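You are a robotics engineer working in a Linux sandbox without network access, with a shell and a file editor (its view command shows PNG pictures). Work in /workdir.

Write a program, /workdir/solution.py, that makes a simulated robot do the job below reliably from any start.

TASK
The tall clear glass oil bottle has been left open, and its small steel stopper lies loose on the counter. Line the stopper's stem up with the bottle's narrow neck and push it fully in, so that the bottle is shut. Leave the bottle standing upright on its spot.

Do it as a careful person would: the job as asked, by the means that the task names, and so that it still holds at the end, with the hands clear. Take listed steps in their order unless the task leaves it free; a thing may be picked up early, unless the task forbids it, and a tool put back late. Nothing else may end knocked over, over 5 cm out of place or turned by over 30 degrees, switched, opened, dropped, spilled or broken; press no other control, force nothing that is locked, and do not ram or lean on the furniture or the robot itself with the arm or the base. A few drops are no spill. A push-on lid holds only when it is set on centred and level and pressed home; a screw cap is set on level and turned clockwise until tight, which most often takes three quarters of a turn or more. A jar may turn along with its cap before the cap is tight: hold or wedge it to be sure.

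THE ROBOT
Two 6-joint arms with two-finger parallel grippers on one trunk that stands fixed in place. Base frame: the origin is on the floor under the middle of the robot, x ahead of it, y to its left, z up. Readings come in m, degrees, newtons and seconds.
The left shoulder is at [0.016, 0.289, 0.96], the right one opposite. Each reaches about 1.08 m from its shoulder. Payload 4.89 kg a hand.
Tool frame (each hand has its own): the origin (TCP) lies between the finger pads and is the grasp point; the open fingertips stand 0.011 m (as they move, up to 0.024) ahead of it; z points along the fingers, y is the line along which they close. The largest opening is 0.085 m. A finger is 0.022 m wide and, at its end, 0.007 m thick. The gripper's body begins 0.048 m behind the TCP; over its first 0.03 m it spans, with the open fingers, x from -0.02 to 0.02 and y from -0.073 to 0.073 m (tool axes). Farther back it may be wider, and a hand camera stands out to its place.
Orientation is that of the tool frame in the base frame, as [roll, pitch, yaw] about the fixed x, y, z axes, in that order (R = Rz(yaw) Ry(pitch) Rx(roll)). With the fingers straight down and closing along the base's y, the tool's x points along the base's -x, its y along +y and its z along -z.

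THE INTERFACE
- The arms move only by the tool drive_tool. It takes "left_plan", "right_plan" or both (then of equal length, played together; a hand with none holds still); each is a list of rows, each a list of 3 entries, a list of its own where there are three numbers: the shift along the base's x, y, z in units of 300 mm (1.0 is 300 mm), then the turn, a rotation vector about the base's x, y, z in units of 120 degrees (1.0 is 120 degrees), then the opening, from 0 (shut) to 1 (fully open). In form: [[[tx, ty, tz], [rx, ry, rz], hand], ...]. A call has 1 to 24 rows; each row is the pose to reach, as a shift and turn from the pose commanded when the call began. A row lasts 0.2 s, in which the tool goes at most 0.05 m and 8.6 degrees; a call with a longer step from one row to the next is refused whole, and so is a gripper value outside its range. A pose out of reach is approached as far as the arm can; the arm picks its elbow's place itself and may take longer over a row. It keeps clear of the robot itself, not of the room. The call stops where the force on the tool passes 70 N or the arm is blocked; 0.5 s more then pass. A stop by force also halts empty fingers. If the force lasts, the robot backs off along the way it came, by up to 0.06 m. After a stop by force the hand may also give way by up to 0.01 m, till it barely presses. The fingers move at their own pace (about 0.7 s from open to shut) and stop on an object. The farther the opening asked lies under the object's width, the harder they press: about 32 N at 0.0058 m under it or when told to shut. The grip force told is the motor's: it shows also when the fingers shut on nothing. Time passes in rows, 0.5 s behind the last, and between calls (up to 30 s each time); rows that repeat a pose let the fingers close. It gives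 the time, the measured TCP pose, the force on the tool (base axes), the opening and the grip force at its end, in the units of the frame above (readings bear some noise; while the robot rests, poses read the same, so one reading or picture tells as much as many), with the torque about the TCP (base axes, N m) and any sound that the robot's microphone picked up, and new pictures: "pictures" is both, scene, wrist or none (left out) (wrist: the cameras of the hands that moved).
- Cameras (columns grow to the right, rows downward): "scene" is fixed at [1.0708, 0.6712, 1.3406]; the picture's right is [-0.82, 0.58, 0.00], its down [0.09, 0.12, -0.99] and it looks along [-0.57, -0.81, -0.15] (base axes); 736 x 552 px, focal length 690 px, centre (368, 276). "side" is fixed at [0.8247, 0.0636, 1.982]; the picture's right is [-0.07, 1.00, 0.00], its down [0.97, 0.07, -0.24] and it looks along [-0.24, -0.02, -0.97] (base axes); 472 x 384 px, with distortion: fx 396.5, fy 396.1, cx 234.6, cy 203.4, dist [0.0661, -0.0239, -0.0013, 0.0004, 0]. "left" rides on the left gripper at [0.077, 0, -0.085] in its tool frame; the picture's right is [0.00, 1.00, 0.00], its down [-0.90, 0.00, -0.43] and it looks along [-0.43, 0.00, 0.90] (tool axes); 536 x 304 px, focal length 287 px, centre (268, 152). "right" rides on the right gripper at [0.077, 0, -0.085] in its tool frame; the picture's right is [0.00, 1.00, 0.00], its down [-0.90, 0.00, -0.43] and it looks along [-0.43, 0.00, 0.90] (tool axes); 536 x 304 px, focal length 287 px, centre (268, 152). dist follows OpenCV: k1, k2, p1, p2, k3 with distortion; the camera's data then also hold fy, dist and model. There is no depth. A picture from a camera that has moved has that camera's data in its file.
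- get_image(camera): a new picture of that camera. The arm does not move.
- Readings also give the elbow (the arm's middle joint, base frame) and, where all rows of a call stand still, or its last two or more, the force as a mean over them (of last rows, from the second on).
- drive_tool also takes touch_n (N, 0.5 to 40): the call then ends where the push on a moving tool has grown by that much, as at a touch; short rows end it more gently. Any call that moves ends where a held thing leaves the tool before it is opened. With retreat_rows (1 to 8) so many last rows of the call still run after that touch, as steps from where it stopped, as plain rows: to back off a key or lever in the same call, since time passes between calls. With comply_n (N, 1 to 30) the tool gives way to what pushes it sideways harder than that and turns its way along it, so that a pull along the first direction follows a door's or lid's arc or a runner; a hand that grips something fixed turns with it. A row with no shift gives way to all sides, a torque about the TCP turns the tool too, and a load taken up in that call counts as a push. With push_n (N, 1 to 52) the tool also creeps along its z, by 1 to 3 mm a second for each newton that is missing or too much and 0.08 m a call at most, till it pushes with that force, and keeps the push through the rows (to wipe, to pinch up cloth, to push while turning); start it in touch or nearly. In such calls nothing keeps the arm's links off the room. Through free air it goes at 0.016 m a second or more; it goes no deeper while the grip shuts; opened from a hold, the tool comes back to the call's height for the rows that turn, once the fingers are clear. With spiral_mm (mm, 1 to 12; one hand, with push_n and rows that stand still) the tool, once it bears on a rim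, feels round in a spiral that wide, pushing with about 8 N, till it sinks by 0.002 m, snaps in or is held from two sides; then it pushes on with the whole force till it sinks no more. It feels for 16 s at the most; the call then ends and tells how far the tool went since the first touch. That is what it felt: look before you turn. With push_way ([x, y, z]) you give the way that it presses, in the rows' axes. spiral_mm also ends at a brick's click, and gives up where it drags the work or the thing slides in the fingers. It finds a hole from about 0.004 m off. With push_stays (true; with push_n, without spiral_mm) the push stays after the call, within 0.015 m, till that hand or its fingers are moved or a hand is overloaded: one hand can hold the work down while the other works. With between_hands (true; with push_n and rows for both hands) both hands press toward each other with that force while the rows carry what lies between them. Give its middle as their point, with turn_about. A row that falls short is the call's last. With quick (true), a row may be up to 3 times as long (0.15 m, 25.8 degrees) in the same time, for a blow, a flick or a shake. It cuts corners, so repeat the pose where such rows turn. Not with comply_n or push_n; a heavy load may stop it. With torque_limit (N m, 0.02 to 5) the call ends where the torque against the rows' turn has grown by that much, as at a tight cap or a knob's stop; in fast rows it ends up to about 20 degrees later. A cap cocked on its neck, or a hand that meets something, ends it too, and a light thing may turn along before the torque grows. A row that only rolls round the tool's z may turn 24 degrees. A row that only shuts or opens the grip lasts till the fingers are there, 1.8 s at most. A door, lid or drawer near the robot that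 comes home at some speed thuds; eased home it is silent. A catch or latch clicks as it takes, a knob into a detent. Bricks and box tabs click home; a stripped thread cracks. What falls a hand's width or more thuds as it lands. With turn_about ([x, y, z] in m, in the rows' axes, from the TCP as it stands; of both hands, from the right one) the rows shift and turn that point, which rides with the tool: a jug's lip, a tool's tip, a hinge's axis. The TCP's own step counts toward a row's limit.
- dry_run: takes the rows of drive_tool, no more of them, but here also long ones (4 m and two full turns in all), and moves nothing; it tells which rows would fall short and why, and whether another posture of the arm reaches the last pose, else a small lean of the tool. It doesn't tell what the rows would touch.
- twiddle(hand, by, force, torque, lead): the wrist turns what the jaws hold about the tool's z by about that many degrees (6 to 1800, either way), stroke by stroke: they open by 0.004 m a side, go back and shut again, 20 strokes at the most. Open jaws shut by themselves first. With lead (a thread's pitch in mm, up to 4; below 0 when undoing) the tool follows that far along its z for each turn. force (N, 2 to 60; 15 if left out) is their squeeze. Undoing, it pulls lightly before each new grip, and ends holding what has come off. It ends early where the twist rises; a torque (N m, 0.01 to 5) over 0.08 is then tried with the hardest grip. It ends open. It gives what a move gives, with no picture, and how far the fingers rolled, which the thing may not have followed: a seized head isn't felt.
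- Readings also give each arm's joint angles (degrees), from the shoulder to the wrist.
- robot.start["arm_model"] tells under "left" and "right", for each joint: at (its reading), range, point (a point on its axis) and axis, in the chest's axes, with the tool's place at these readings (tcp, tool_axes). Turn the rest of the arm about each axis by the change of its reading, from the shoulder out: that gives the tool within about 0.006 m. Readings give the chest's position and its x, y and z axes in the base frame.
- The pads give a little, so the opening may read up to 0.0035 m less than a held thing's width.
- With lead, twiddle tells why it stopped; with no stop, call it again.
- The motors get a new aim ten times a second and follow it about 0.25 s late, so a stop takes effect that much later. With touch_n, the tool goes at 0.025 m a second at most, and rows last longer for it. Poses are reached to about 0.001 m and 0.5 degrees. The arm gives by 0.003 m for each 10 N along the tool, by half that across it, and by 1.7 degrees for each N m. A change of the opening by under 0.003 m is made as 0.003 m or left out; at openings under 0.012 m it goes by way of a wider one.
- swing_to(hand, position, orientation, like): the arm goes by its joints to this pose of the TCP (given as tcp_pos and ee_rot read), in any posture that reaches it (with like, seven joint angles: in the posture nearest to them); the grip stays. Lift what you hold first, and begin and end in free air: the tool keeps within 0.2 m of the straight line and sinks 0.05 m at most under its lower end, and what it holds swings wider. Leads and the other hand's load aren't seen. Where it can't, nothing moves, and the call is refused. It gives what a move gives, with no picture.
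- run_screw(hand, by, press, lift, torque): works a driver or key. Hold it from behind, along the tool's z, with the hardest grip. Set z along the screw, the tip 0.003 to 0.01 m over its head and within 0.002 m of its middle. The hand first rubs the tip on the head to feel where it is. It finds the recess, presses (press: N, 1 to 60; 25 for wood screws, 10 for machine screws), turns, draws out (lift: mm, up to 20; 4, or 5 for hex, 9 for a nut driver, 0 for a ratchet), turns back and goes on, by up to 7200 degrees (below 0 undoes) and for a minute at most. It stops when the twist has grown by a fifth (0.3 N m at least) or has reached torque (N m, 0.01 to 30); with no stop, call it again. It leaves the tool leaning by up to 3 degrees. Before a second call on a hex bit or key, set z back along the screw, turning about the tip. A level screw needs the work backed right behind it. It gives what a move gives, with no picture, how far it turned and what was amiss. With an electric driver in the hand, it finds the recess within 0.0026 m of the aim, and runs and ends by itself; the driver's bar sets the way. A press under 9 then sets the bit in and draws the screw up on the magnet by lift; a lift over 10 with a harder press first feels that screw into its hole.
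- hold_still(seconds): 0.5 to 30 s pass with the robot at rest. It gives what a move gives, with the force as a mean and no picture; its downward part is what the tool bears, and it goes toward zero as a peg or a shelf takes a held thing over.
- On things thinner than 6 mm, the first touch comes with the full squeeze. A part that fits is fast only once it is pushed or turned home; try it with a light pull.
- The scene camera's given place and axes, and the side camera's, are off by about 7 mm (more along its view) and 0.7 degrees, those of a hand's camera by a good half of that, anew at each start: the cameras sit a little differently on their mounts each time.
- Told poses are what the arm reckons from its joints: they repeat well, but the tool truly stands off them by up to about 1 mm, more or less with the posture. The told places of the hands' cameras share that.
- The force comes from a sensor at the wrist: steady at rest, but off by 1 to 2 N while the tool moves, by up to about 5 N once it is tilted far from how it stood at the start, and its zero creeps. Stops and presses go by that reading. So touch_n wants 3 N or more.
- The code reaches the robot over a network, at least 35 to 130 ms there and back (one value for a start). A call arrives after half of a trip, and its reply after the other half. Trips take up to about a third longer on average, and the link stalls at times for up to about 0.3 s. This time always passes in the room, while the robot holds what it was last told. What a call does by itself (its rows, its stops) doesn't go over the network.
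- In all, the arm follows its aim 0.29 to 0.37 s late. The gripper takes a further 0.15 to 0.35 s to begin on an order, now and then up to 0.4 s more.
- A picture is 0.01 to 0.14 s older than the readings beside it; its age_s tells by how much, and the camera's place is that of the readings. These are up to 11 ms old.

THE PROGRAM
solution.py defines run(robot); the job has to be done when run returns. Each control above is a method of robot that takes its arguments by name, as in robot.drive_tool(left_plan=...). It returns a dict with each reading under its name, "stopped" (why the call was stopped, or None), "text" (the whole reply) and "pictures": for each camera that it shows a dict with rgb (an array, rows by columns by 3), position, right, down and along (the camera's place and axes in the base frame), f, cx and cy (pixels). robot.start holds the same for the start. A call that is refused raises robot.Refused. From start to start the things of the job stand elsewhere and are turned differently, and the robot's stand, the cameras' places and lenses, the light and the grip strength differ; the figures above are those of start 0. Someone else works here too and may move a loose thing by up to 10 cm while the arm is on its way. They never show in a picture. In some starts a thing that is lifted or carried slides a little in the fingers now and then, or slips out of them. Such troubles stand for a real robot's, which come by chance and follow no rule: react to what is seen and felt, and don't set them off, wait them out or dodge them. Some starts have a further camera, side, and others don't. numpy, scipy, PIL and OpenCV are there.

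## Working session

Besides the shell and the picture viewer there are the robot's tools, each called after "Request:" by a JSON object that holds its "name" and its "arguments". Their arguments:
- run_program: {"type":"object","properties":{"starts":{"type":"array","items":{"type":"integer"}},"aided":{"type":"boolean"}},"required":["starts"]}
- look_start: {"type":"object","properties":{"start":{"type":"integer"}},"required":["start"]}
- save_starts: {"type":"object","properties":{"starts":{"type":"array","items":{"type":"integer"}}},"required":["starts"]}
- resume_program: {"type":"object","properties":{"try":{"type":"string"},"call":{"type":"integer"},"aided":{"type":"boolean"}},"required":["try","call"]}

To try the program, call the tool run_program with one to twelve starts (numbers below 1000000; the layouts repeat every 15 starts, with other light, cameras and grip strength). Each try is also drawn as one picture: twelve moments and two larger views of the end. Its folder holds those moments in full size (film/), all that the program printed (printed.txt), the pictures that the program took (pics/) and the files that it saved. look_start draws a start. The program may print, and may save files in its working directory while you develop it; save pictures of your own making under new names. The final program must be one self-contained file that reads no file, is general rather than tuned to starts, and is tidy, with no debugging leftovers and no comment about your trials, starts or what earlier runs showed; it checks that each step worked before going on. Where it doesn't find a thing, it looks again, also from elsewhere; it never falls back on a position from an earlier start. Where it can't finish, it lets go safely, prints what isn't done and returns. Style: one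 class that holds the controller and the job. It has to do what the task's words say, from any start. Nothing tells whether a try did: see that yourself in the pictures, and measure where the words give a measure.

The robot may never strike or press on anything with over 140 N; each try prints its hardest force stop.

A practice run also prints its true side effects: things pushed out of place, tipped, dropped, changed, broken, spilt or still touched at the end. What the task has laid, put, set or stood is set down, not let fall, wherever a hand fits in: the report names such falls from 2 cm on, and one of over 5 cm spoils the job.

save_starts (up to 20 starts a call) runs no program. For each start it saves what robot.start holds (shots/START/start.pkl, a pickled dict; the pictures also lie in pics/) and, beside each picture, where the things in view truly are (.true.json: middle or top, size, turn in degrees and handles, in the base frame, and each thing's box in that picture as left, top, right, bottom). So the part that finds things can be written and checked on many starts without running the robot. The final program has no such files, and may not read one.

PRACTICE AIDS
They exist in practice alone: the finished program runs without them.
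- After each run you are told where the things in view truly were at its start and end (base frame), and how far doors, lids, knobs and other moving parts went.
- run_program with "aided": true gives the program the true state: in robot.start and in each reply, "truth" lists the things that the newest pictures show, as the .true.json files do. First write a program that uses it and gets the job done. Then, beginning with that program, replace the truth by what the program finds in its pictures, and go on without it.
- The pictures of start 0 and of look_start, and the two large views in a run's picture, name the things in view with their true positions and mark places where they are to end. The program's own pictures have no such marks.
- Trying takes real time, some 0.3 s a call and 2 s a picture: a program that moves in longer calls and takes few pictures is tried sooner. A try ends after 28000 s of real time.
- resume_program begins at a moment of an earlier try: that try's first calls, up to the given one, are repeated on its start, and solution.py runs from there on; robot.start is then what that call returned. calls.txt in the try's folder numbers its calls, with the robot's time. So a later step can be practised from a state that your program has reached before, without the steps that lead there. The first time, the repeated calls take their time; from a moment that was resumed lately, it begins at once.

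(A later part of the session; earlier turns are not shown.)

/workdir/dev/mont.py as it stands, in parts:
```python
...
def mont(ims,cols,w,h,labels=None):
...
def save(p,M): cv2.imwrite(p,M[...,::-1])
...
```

View /workdir/dev/scene.png

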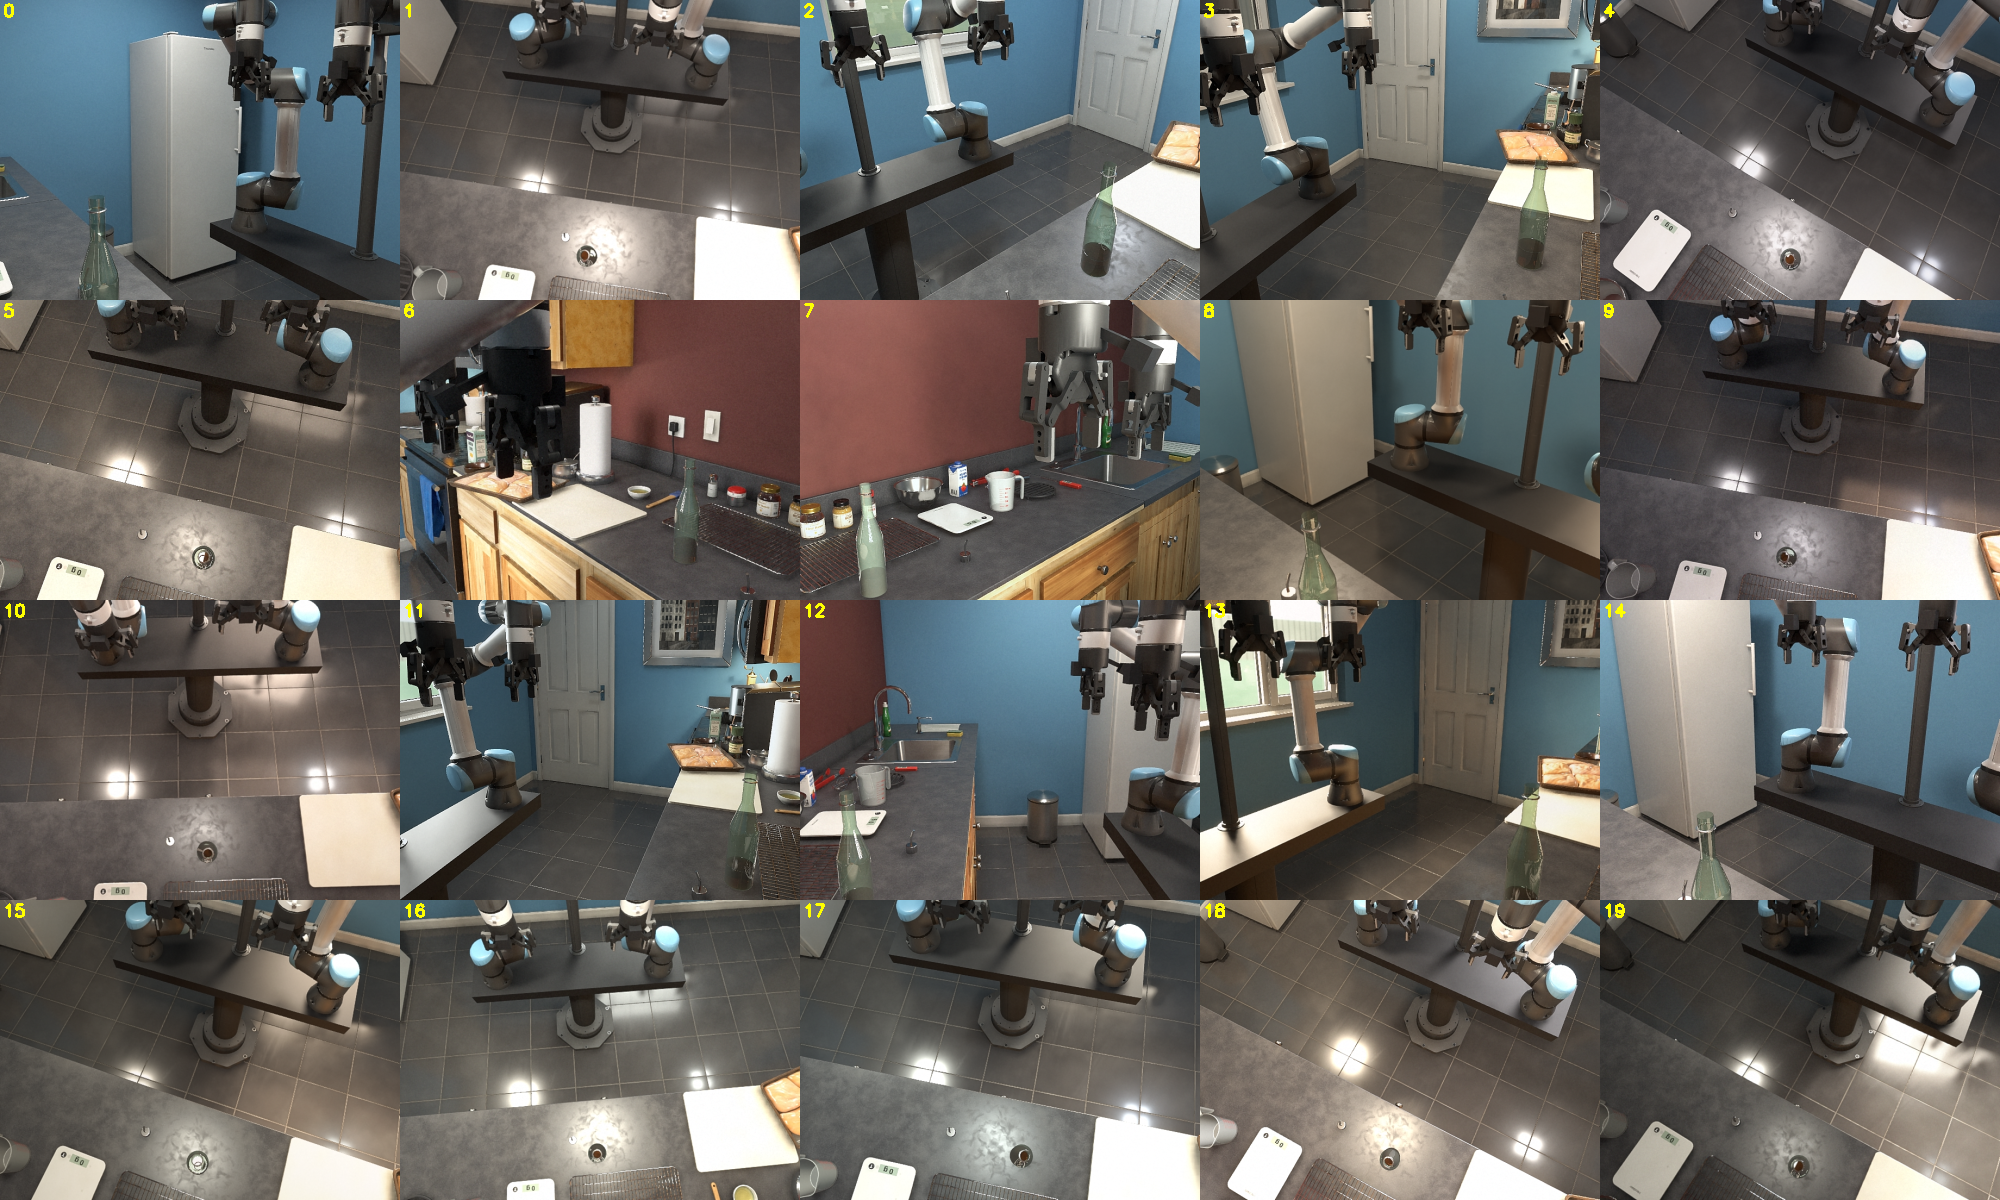

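View /workdir/dev/side.png

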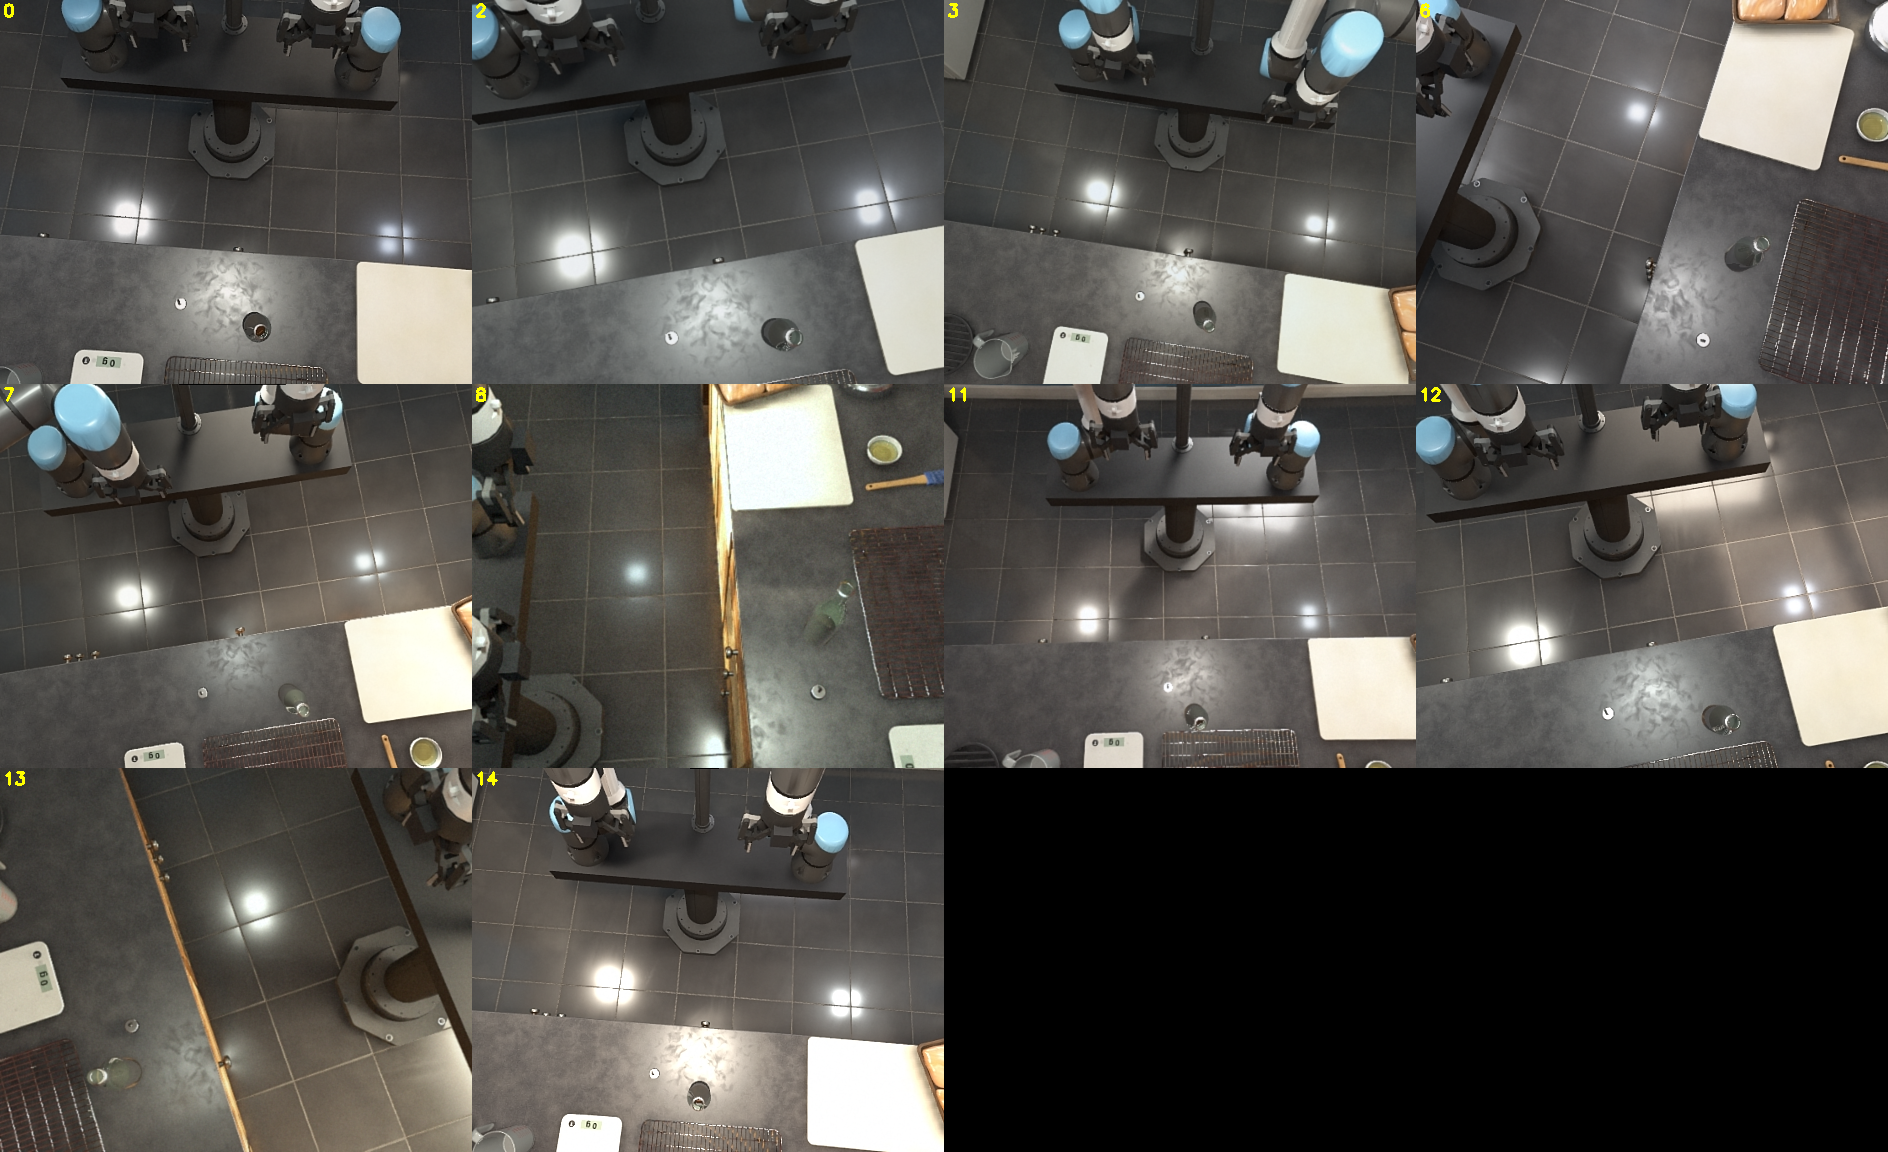

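```bash
cd /workdir; cat > dev/z.py <<'E'
import sys; sys.path.insert(0,'dev')
from mont import *
D={s:pickle.load(open(f'shots/{s}/start.pkl','rb')) for s in range(20)}
k=736/400
ims=[]
for s,(x,y) in {6:(347,287),7:(165,252),8:(88,285),11:(300,287),12:(112,243)}.items():
    im=D[s]['pictures']['scene']['rgb']; x=int(x*k);y=int(y*k)
    y=min(y,552-35)
    ims.append(im[y-35:y+35,x-35:x+35])
for s,(x0,y0,x1,y1) in {0:(145,359,220,552),2:(516,297,583,511),7:(102,336,161,548),8:(180,388,254,552),13:(558,336,632,552)}.items():
    im=D[s]['pictures']['scene']['rgb']; x=(x0+x1)//2
    ims.append(im[y0-10:y0+90,x-50:x+50])
save('dev/z.png',mont(ims,5,380,380))
E
python3 dev/z.py
```

```text
(no output)
```

View /workdir/dev/z.png

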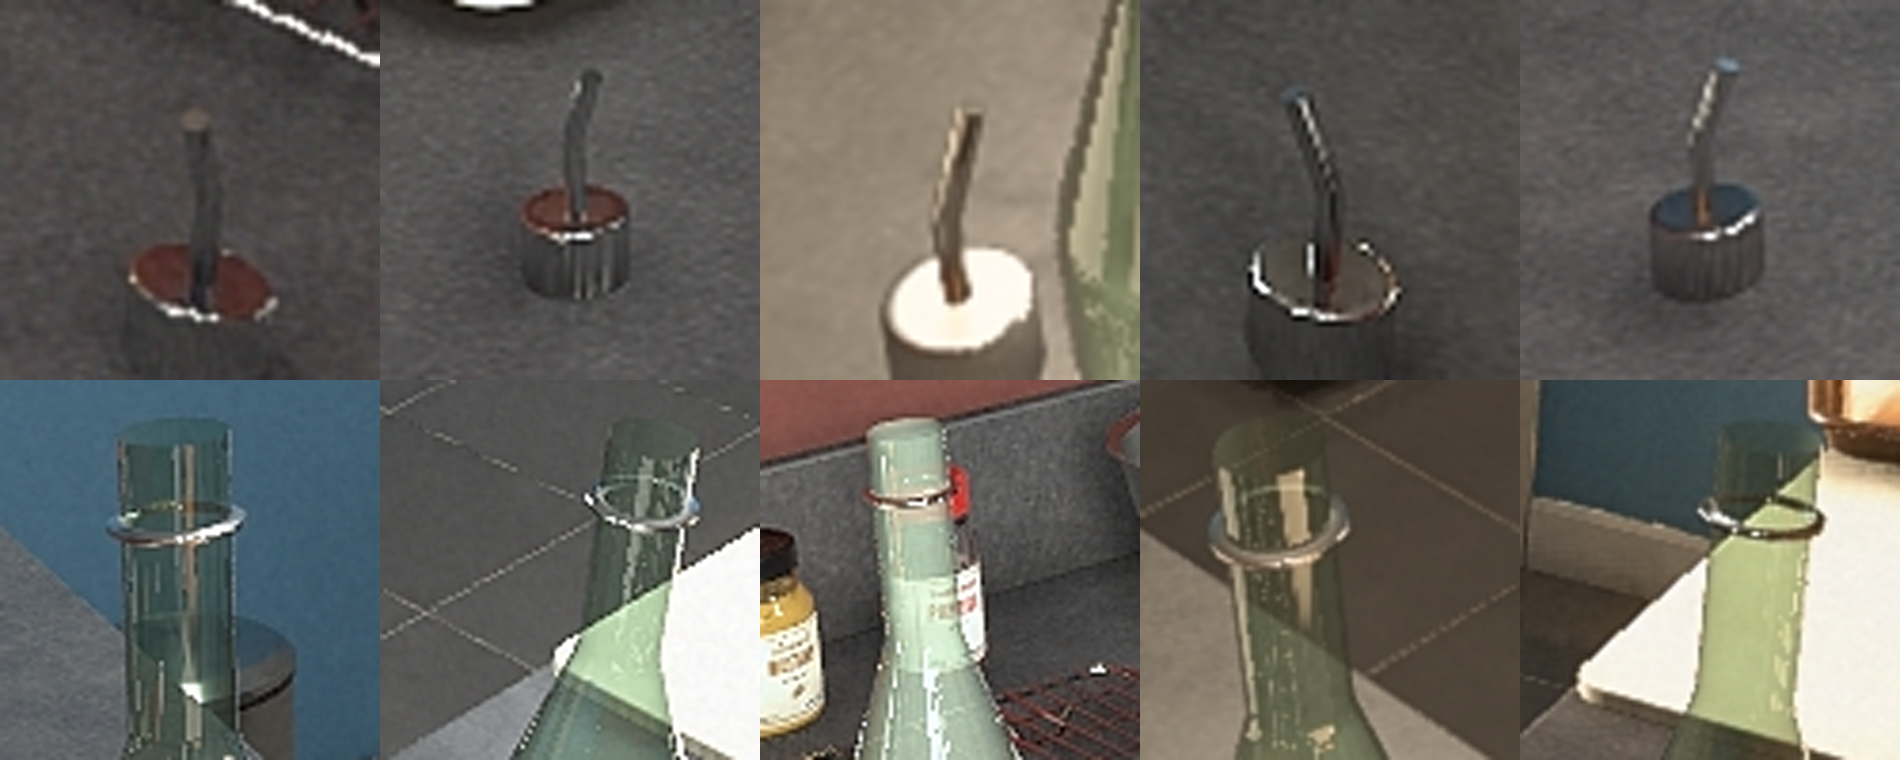

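View /workdir/shots/7/pics/000_scene.png

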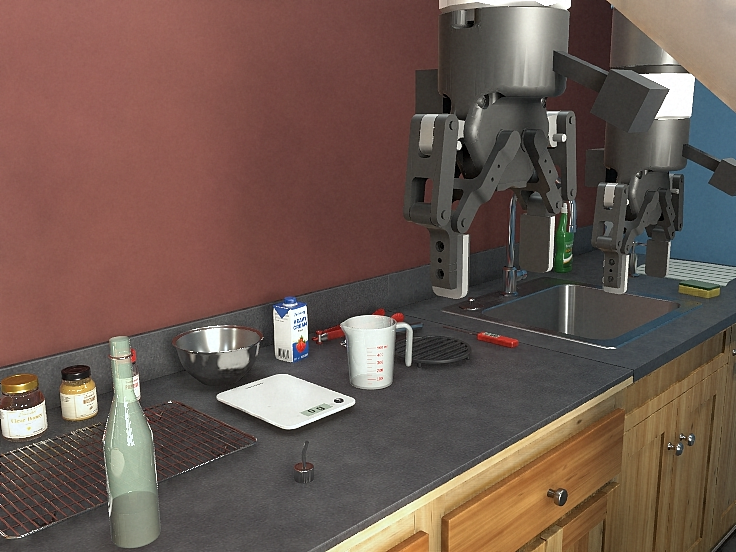

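```bash
cd /workdir; cat > dev/kin.py <<'E'
import numpy as np, pickle
from scipy.spatial.transform import Rotation as Rot
from scipy.optimize import least_squares
def rot(ax,deg):
    return Rot.from_rotvec(np.asarray(ax)*np.radians(deg)).as_matrix()
class Arm:
    def __init__(s,m,chest):
        s.at=np.array(m['at']);s.rng=np.array(m['range']);s.pt=np.array(m['point'])+chest;s.ax=np.array(m['axis'])
        s.tcp=np.array(m['tcp'])+chest;s.R=np.array(m['tool_axes']).T
    def fk(s,q):
        R=np.eye(3);t=np.zeros(3);pts=[]
        for i in range(7):
            pts.append(R@s.pt[i]+t)
            r=rot(s.ax[i],q[i]-s.at[i]); t=t+R@(s.pt[i]-r@s.pt[i]); R=R@r
        return R@s.tcp+t,R@s.R,np.array(pts)
    def ik(s,p,R,q0):
        idx=[0,1,3,4,5,6]
        def f(x):
            q=np.zeros(7);q[idx]=x
            a,b,_=s.fk(q)
            return np.r_[(a-p)*1000,Rot.from_matrix(b@R.T).as_rotvec()*300]
        r=least_squares(f,np.array(q0,float)[idx],max_nfev=60)
        q=np.zeros(7);q[idx]=r.x
        return q,np.linalg.norm(r.fun)
def tool(az,dip):
    a,d=np.radians(az),np.radians(dip)
    z=np.array([np.cos(d)*np.cos(a),np.cos(d)*np.sin(a),-np.sin(d)])
    x=np.array([np.sin(d)*np.cos(a),np.sin(d)*np.sin(a),np.cos(d)])
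    return np.c_[x,np.cross(z,x),z]
if __name__=='__main__':
    np.set_printoptions(precision=1,suppress=True,linewidth=150)
    d=pickle.load(open('shots/0/start.pkl','rb'))
    A={h:Arm(d['arm_model'][h],np.array(d['chest position'])) for h in('left','right')}
    for h,p in [('left',(0.979,0.01,1.21)),('left',(0.887,0.124,1.21)),('left',(0.85,-0.1,0.935)),('right',(0.85,-0.1,0.935)),('right',(0.923,0.187,1.21))]:
        for dip in (15,25,35,45):
            for az in (0,15,30,45,60):
                a=-az if h=='left' else az
                q,e=A[h].ik(np.array(p),tool(a,dip),[20,40,0,40,120,90,180])
                print(h,p,dip,a,q,round(e,1)) if e<1 else None
E
python3 dev/kin.py
```

```text
left (0.979, 0.01, 1.21) 15 0 [ 21.2  59.8   0.   29.8 163.6 110.5 185.7] 0.0
left (0.979, 0.01, 1.21) 15 -15 [ 16.8  54.9   0.   39.3 169.2  91.7 180.5] 0.0
left (0.979, 0.01, 1.21) 15 -30 [ 12.3  54.2   0.   40.6 169.   72.9 175.3] 0.0
left (0.979, 0.01, 1.21) 15 -45 [  8.2  57.2   0.   34.6 163.3  54.7 169.1] 0.0
left (0.979, 0.01, 1.21) 15 -60 [  5.2  65.2   0.   18.5 148.7  37.9 159.8] 0.0
left (0.979, 0.01, 1.21) 25 0 [ 20.9  59.3   0.   23.9 146.7 108.8 189.1] 0.0
left (0.979, 0.01, 1.21) 25 -15 [ 16.8  54.2   0.   33.9 153.1  91.6 180.7] 0.0
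left (0.979, 0.01, 1.21) 25 -30 [ 12.6  53.3   0.   35.4 152.7  74.3 172.4] 0.0
left (0.979, 0.01, 1.21) 25 -45 [  8.9  56.1   0.   29.6 145.8  57.7 162.8] 0.0
left (0.979, 0.01, 1.21) 25 -60 [  6.   65.    0.   11.2 127.7  42.8 149.8] 0.0
left (0.979, 0.01, 1.21) 35 -15 [ 16.7  57.4   0.   21.  133.5  91.4 181. ] 0.0
left (0.979, 0.01, 1.21) 35 -30 [ 13.   56.3   0.   23.  133.1  76.2 170.1] 0.0
left (0.979, 0.01, 1.21) 35 -45 [  9.7  60.5   0.   14.1 124.   61.8 157.9] 0.0
left (0.887, 0.124, 1.21) 15 0 [ 14.8  36.2   0.   72.6 183.3 104.3 183.9] 0.0
left (0.887, 0.124, 1.21) 15 -15 [  9.4  34.    0.   76.3 185.2  84.6 178.5] 0.0
left (0.887, 0.124, 1.21) 15 -30 [  4.1  34.2   0.   75.9 183.5  65.  172.8] 0.0
left (0.887, 0.124, 1.21) 15 -45 [ -0.3  36.5   0.   71.7 177.3  46.6 165.3] 0.0
left (0.887, 0.124, 1.21) 15 -60 [ -3.3  40.    0.   64.7 163.8  30.4 152.8] 0.0
left (0.887, 0.124, 1.21) 25 0 [ 14.5  34.    0.   69.4 167.6 103.1 186.2] 0.0
left (0.887, 0.124, 1.21) 25 -15 [  9.5  31.9   0.   72.8 169.5  85.  177.7] 0.0
left (0.887, 0.124, 1.21) 25 -30 [  4.6  31.9   0.   72.5 167.1  67.2 168.7] 0.0
left (0.887, 0.124, 1.21) 25 -45 [  0.6  33.7   0.   68.8 159.4  50.6 157.5] 0.0
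left (0.887, 0.124, 1.21) 25 -60 [ -2.3  36.7   0.   61.9 143.6  36.7 141.2] 0.0
left (0.887, 0.124, 1.21) 35 0 [ 14.1  33.4   0.   63.5 151.1 101.5 188.2] 0.0
left (0.887, 0.124, 1.21) 35 -15 [  9.7  31.5   0.   66.6 153.   85.7 176.9] 0.0
left (0.887, 0.124, 1.21) 35 -30 [  5.4  31.4   0.   66.4 150.2  70.1 165.3] 0.0
left (0.887, 0.124, 1.21) 35 -45 [  1.8  33.1   0.   62.7 141.9  55.9 151.7] 0.0
left (0.887, 0.124, 1.21) 35 -60 [ -0.8  36.4   0.   55.1 126.4  44.4 134.3] 0.0
left (0.887, 0.124, 1.21) 45 0 [ 13.5  34.9   0.   54.7 133.8  99.5 189.7] 0.0
left (0.887, 0.124, 1.21) 45 -15 [  9.9  33.1   0.   57.7 135.7  86.4 176.4] 0.0
left (0.887, 0.124, 1.21) 45 -30 [  6.3  33.1   0.   57.3 132.8  73.5 162.8] 0.0
left (0.887, 0.124, 1.21) 45 -45 [  3.3  34.8   0.   53.3 124.9  61.9 147.8] 0.0
left (0.887, 0.124, 1.21) 45 -60 [  1.1  38.6   0.   45.  110.9  52.7 130.4] 0.0
left (0.85, -0.1, 0.935) 15 0 [ 32.9  67.7   0.   56.1 196.2 121.7 189.5] 0.0
left (0.85, -0.1, 0.935) 15 -15 [ 28.5  64.    0.   64.6 203.2 103.1 183.6] 0.0
left (0.85, -0.1, 0.935) 15 -30 [ 23.6  62.4   0.   68.4 205.7  83.8 178.3] 0.0
left (0.85, -0.1, 0.935) 15 -45 [ 18.8  62.7   0.   67.5 203.6  64.8 172.7] 0.0
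left (0.85, -0.1, 0.935) 15 -60 [ 14.9  64.7   0.   62.5 196.4  46.8 165.4] 0.0
left (0.85, -0.1, 0.935) 25 0 [ 32.3  62.7   0.   58.8 182.7 119.  195. ] 0.0
left (0.85, -0.1, 0.935) 25 -15 [ 28.3  59.5   0.   66.  190.  102.  185.7] 0.0
left (0.85, -0.1, 0.935) 25 -30 [ 23.7  58.    0.   69.4 192.3  84.3 177.3] 0.0
left (0.85, -0.1, 0.935) 25 -45 [ 19.3  58.1   0.   68.9 189.7  66.9 168.5] 0.0
left (0.85, -0.1, 0.935) 25 -60 [ 15.7  59.5   0.   65.  181.4  50.7 157.6] 0.0
left (0.85, -0.1, 0.935) 35 0 [ 31.5  59.2   0.   58.4 168.1 115.3 199.4] 0.0
left (0.85, -0.1, 0.935) 35 -15 [ 27.9  56.4   0.   64.7 175.4 100.5 187.5] 0.0
left (0.85, -0.1, 0.935) 35 -30 [ 23.9  55.    0.   67.7 177.5  85.  176.5] 0.0
left (0.85, -0.1, 0.935) 35 -45 [ 20.   54.9   0.   67.3 174.6  69.8 165. ] 0.0
left (0.85, -0.1, 0.935) 35 -60 [ 16.8  56.1   0.   63.8 166.   55.9 151.7] 0.0
left (0.85, -0.1, 0.935) 45 0 [ 30.5  57.4   0.   54.8 152.9 111.  202.6] 0.0
left (0.85, -0.1, 0.935) 45 -15 [ 27.5  54.9   0.   60.5 159.7  98.8 188.9] 0.0
left (0.85, -0.1, 0.935) 45 -30 [ 24.1  53.6   0.   63.1 161.6  85.9 175.8] 0.0
left (0.85, -0.1, 0.935) 45 -45 [ 20.9  53.5   0.   62.8 158.7  73.2 162.4] 0.0
left (0.85, -0.1, 0.935) 45 -60 [ 18.1  54.6   0.   59.3 150.7  61.8 147.6] 0.0
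right (0.85, -0.1, 0.935) 15 0 [ 17.9  55.2   0.   84.9 214.4 107.2 184.8] 0.0
right (0.85, -0.1, 0.935) 15 15 [ 12.3  53.6   0.   89.  217.5  87.3 179.3] 0.0
right (0.85, -0.1, 0.935) 15 30 [  6.6  53.4   0.   89.3 216.4  67.5 173.6] 0.0
right (0.85, -0.1, 0.935) 15 45 [  1.9  54.5   0.   86.1 210.4  48.7 166.4] 0.0
right (0.85, -0.1, 0.935) 15 60 [ -1.4  56.2   0.   80.7 197.6  32.  154.6] 0.0
right (0.85, -0.1, 0.935) 25 0 [ 17.5  50.2   0.   86.3 200.4 105.8 187.6] 0.0
right (0.85, -0.1, 0.935) 25 15 [ 12.3  48.7   0.   89.9 203.5  87.6 178.9] 0.0
right (0.85, -0.1, 0.935) 25 30 [  7.2  48.3   0.   90.3 201.8  69.4 169.9] 0.0
right (0.85, -0.1, 0.935) 25 45 [  2.8  49.    0.   87.9 194.7  52.5 159. ] 0.0
right (0.85, -0.1, 0.935) 25 60 [ -0.3  50.    0.   83.3 180.   38.1 143.4] 0.0
right (0.85, -0.1, 0.935) 35 0 [ 16.9  46.3   0.   85.4 185.4 103.8 189.9] 0.0
right (0.85, -0.1, 0.935) 35 15 [ 12.4  44.9   0.   88.5 188.3  87.9 178.5] 0.0
right (0.85, -0.1, 0.935) 35 30 [  7.9  44.4   0.   89.  186.3  72.  166.9] 0.0
right (0.85, -0.1, 0.935) 35 45 [  4.   44.9   0.   86.8 178.8  57.5 153.5] 0.0
right (0.85, -0.1, 0.935) 35 60 [  1.2  45.8   0.   82.3 164.6  45.5 136.5] 0.0
right (0.85, -0.1, 0.935) 45 0 [ 16.3  43.8   0.   82.1 169.7 101.4 191.7] 0.0
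right (0.85, -0.1, 0.935) 45 15 [ 12.5  42.5   0.   84.8 172.3  88.2 178.2] 0.0
right (0.85, -0.1, 0.935) 45 30 [  8.8  42.1   0.   85.2 170.3  75.2 164.6] 0.0
right (0.85, -0.1, 0.935) 45 45 [  5.5  42.5   0.   83.1 163.3  63.3 149.8] 0.0
right (0.85, -0.1, 0.935) 45 60 [  3.1  43.6   0.   78.6 150.9  53.7 132.6] 0.0
right (0.923, 0.187, 1.21) 15 30 [ 27.2  70.5   0.    8.5 154.   87.3 179.3] 0.0
right (0.923, 0.187, 1.21) 15 45 [ 23.   72.3   0.    4.9 151.   68.8 174. ] 0.0
```

```bash
cd /workdir; cat > dev/cam.py <<'E'
import numpy as np, cv2
def project(c,P):
    P=np.asarray(P,float); d=P-np.asarray(c['position'])
    z=d@np.asarray(c['along']); x=d@np.asarray(c['right'])/z; y=d@np.asarray(c['down'])/z
    if c.get('dist') is not None:
        k1,k2,p1,p2,k3=c['dist']; r2=x*x+y*y; g=1+k1*r2+k2*r2**2+k3*r2**3
        x,y=x*g+2*p1*x*y+p2*(r2+2*x*x), y*g+p1*(r2+2*y*y)+2*p2*x*y
    return np.stack([c['cx']+c['f']*x,c['cy']+c.get('fy',c['f'])*y],-1)
def ray(c,u,v):
    x=(u-c['cx'])/c['f'];y=(v-c['cy'])/c.get('fy',c['f'])
    if c.get('dist') is not None:
        x,y=cv2.undistortPoints(np.array([[[x,y]]]),np.eye(3),np.asarray(c['dist'],float))[0,0]
    return np.asarray(c['along'])+x*np.asarray(c['right'])+y*np.asarray(c['down'])
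def onz(c,u,v,z):
    r=ray(c,u,v);p=np.asarray(c['position']);return p+r*(z-p[2])/r[2]
E
python3 - <<'E'
import sys; sys.path.insert(0,'dev')
from cam import *; import pickle
D={s:pickle.load(open(f'shots/{s}/start.pkl','rb')) for s in range(20)}
for s,(u,v) in {0:(180,303),2:(672-472,338),3:(1139-944,296),6:(1703-1416,340),7:(202,692-384),8:(818-472,692-384),11:(1168-944,687-384),12:(1608-1416,713-384),13:(132,1026-768),14:(654-472,1073-768)}.items():
    print(s,onz(D[s]['pictures']['side'],u,v,0.934).round(3))
k=736/400
for s,(u,v) in {1:(165,237),4:(132,212),5:(142,235),9:(140,236),10:(170,241)}.items():
    print(s,onz(D[s]['pictures']['scene'],u*k,v*k,0.934).round(3))
print('edge',onz(D[0]['pictures']['side'],100,241,0.914),onz(D[0]['pictures']['side'],340,258,0.914))
print('edge',onz(D[11]['pictures']['side'],20,261,0.914),onz(D[11]['pictures']['side'],340,254,0.914))
E
```

```text
0 [ 0.836 -0.075  0.934]
2 [ 0.852 -0.061  0.934]
3 [ 0.899 -0.067  0.934]
6 [ 0.901 -0.124  0.934]
7 [ 0.847 -0.065  0.934]
8 [ 0.85  -0.076  0.934]
11 [ 0.899 -0.09   0.934]
12 [ 0.848 -0.07   0.934]
13 [ 0.904 -0.076  0.934]
14 [ 0.849 -0.079  0.934]
1 [ 0.896 -0.067  0.934]
4 [ 0.887 -0.096  0.934]
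5 [ 0.851 -0.064  0.934]
9 [ 0.908 -0.127  0.934]
10 [ 0.899 -0.111  0.934]
edge [ 0.69029374 -0.30954009  0.914     ] [0.68955067 0.33588844 0.914     ]
edge [ 0.75334077 -0.74032643  0.914     ] [0.75178935 0.28908756 0.914     ]
```

```bash
cd /workdir; cat > dev/base0.py <<'E'
import numpy as np, pickle, cv2
from scipy.spatial.transform import Rotation as Rot
from scipy.optimize import least_squares

def tool(az,dip):
    a,d=np.radians(az),np.radians(dip)
    z=np.array([np.cos(d)*np.cos(a),np.cos(d)*np.sin(a),-np.sin(d)])
    x=np.array([np.sin(d)*np.cos(a),np.sin(d)*np.sin(a),np.cos(d)])
    return np.c_[x,np.cross(z,x),z]

class B:
    def __init__(s,robot):
        s.r=robot; s.st=robot.start; s.grip={h:min(1,s.st[h+'_width']/0.085) for h in('left','right')}; s.n=0
    def pose(s,h):
        return np.array(s.st[h+'_tcp_pos']),Rot.from_euler('xyz',s.st[h+'_ee_rot'],degrees=True).as_matrix()
    def show(s,h,tag=''):
        t=s.st
        print(tag,'t',t['time'],t[h+'_tcp_pos'],t[h+'_ee_rot'],'F',t[h+'_ft_force'],'T',t[h+'_torque'],'w',t[h+'_width'],t[h+'_grip_force'],'stop',t['stopped'])
    def swing(s,h,p,R,like):
        s.st=s.r.swing_to(hand=h,position=[float(v) for v in p],orientation=Rot.from_matrix(R).as_euler('xyz',degrees=True).tolist(),like=like)
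        s.show(h,'swing'); print(s.st[h+'_joint angles'])
    def move(s,h,p,R=None,grip=None,step=0.035,**kw):
        p0,R0=s.pose(h)
        if R is None: R=R0
        if grip is not None: s.grip[h]=grip
        d=np.asarray(p)-p0; w=Rot.from_matrix(R@R0.T).as_rotvec(degrees=True)
        n=int(max(1,np.ceil(np.linalg.norm(d)/step),np.ceil(np.linalg.norm(w)/6)))
        for a in range(0,n,24):
            rows=[[(d*(i-a)/n/0.3).tolist(),(w*(i-a)/n/120).tolist(),s.grip[h]] for i in range(a+1,min(n,a+24)+1)]
            s.st=s.r.drive_tool(**{h+'_plan':rows},**kw)
            if s.st['stopped']: break
        s.show(h,'move')
    def shift(s,h,d,n=1,grip=None,**kw):
        if grip is not None: s.grip[h]=grip
        rows=[[(np.array(d)*i/n/0.3).tolist(),[0,0,0],s.grip[h]] for i in range(1,n+1)]
        s.st=s.r.drive_tool(**{h+'_plan':rows},**kw); s.show(h,'shift')
    def pic(s,c):
        r=s.r.get_image(camera=c); p=r['pictures'][c]
        pickle.dump((p,{k:v for k,v in s.st.items() if k not in('pictures','arm_model')}),open(f'p{s.n:02d}_{c}.pkl','wb')); s.n+=1
        return p
E
cat > dev/e1.py <<'E'
def run(robot):
    b=B(robot)
    S=np.array([0.836,-0.075,0.925]); T=np.array([0.887,0.124,1.182])
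    R=tool(35,35)
    b.swing('right',S-0.2*R[:,2]+[0,0,0.1],R,[8,30,0,100,180,70,165])
    b.pic('right')
    b.move('right',S-0.10*R[:,2]); b.pic('right')
    b.move('right',S-0.05*R[:,2]+[0,0,0.01]); b.pic('right')
    b.pic('side');b.pic('scene')
    RL=tool(-35,35)
    b.swing('left',T-0.25*RL[:,2]+[0,0,0.0],RL,[5,20,0,80,150,70,165])
    b.pic('left')
    b.move('left',T-0.12*RL[:,2]); b.pic('left')
    b.move('left',T-0.04*RL[:,2]+[0,0,0.01]); b.pic('left')
    b.pic('scene')
    print(b.st['text'])
E
cat dev/base0.py dev/e1.py > solution.py
```

```text
(no output)
```

Request:
{"name": "run_program", "arguments": {"starts": [0]}}

```text
start 0: the program ran to its end; ended at 14 s after 15 calls; force stops 0; side effects: none; picture: runs/002_start0/film.png
truly, at the start (base frame, m): glass oil bottle middle [0.887, 0.124, 1.048], turned 52.0 degrees
truly, at the end (base frame, m): glass oil bottle middle [0.887, 0.124, 1.048], turned 52.0 degrees; oil bottle stopper middle [0.85, -0.07, 0.946], turned -90.0 degrees; kitchen scale tare button middle [0.999, -0.285, 0.933], slid to -0.0 (shut 0.0, open 0.002); cutlery drawer middle [0.915, 0.07, 0.743], slid to 0.0 (shut 0.0, open 0.42); kitchen scale middle [1.085, -0.23, 0.923], turned -90.0 degrees; cooling rack middle [1.105, 0.11, 0.923], turned -90.0 degrees; measuring jug middle [1.05, -0.44, 0.976], turned -120.0 degrees
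truly, parts that move: kitchen scale tare button slides from 0 (shut) to 2 (open) mm: -0 at the start, -0 to -0 on the way, -0 at the end; cutlery drawer slides from 0 (shut) to 420 (open) mm: 0 at the start, 0 to 0 on the way, 0 at the end
swing t 3.5 [0.7023, -0.1691, 1.1396] [-179.5, -55.1, 34.5] F [0.1, -1.2, -2.6] T [0.19, -0.26, 0.11] w 0.0852 0.0 stop None
[0.3, 9.0, 0.0, 108.0, 166.7, 62.1, 158.7]
move t 5.5 [0.7685, -0.1216, 0.9826] [-179.6, -55.1, 34.6] F [-0.5, -2.1, -1.8] T [0.21, -0.26, 0.16] w 0.0852 0.0 stop None
move t 6.7 [0.8024, -0.0986, 0.9632] [-179.6, -55.0, 34.7] F [-0.2, -1.3, -2.1] T [0.17, -0.25, 0.1] w 0.0852 0.0 stop None
swing t 10.5 [0.7193, 0.242, 1.325] [-179.7, -54.9, -35.2] F [-1.7, -0.2, 2.3] T [0.19, 0.07, 0.16] w 0.0852 0.0 stop None
[-8.0, 2.9, 0.0, 86.0, 135.1, 56.2, 151.7]
move t 12.1 [0.8061, 0.1795, 1.2512] [-179.5, -54.9, -35.4] F [-1.4, -0.3, 2.9] T [0.22, 0.15, 0.14] w 0.0852 0.1 stop None
move t 13.6 [0.8603, 0.1425, 1.2148] [-179.6, -54.8, -35.4] F [-1.9, -0.7, 2.2] T [0.21, 0.05, 0.21] w 0.0852 0.0 stop None
time: 13.6
left_tcp_pos: [0.8603, 0.1425, 1.2148]
left_ee_rot: [-179.6, -54.8, -35.4]
left_ft_force: [-1.9, -0.7, 2.2]
left_torque: [0.21, 0.05, 0.21]
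left_width: 0.0852
left_grip_force: 0.0
left_joint angles: [2.7, 27.1, 0.0, 71.8, 149.2, 64.2, 159.8]
left_elbow: [0.2528, 0.4039, 1.3379]
right_tcp_pos: [0.8023, -0.0991, 0.9635]
right_ee_rot: [-179.6, -55.1, 34.6]
right_ft_force: [-0.3, -1.3, -2.1]
right_torque: [0.18, -0.25, 0.08]
right_width: 0.0852
right_grip_force: 0.1
right_joint angles: [7.1, 37.5, 0.0, 96.9, 186.0, 67.4, 163.3]
right_elbow: [0.3159, -0.381, 1.2971]
left joints allow a turn about the tool's z of: [330.0, -10.0]
chest position: [0.0001, -0.0002, 0.9599]
chest axes: [[1.0, -0.0001, 0.0], [0.0001, 1.0, 0.0001], [0.0, -0.0001, 1.0]]
```

```bash
cd /workdir; ls runs/002_start0 runs/002_start0/pics; cat runs/002_start0/calls.txt | cut -c1-150 | head -5; cat > dev/v.py <<'E'
import sys,glob; sys.path.insert(0,'dev')
from mont import *
fs=sorted(sum([glob.glob(a) for a in sys.argv[3:]],[]))
ims=[cv2.imread(f)[...,::-1] if f.endswith('png') else pickle.load(open(f,'rb'))[0]['rgb'] for f in fs]
k=float(sys.argv[2])
save('dev/z.png',mont(ims,int(sys.argv[1]),int(536*k),int(304*k),[f.split('/')[-1][:-4] for f in fs]))
E
python3 dev/v.py 2 1.8 'runs/002_start0/p*_right.pkl' 'runs/002_start0/p*_left.pkl'
```

```text
runs/002_start0:
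calls.txt
film
film.png
p00_right.pkl
p01_right.pkl
p02_right.pkl
p03_side.pkl
p04_scene.pkl
p05_left.pkl
p06_left.pkl
p07_left.pkl
p08_scene.pkl
pics
printed.txt
solution.py

runs/002_start0/pics:
000_left.json
000_left.png
000_right.json
000_right.png
000_scene.json
000_scene.png
000_side.json
000_side.png
002_right.json
002_right.png
005_right.json
005_right.png
007_right.json
007_right.png
008_side.json
008_side.png
009_scene.json
009_scene.png
011_left.json
011_left.png
014_left.json
014_left.png
016_left.json
016_left.png
017_scene.json
017_scene.png
1 3.5 s swing_to
2 3.6 s get_image
3 5.5 s drive_tool
4 5.6 s get_image
5 6.7 s drive_tool
```

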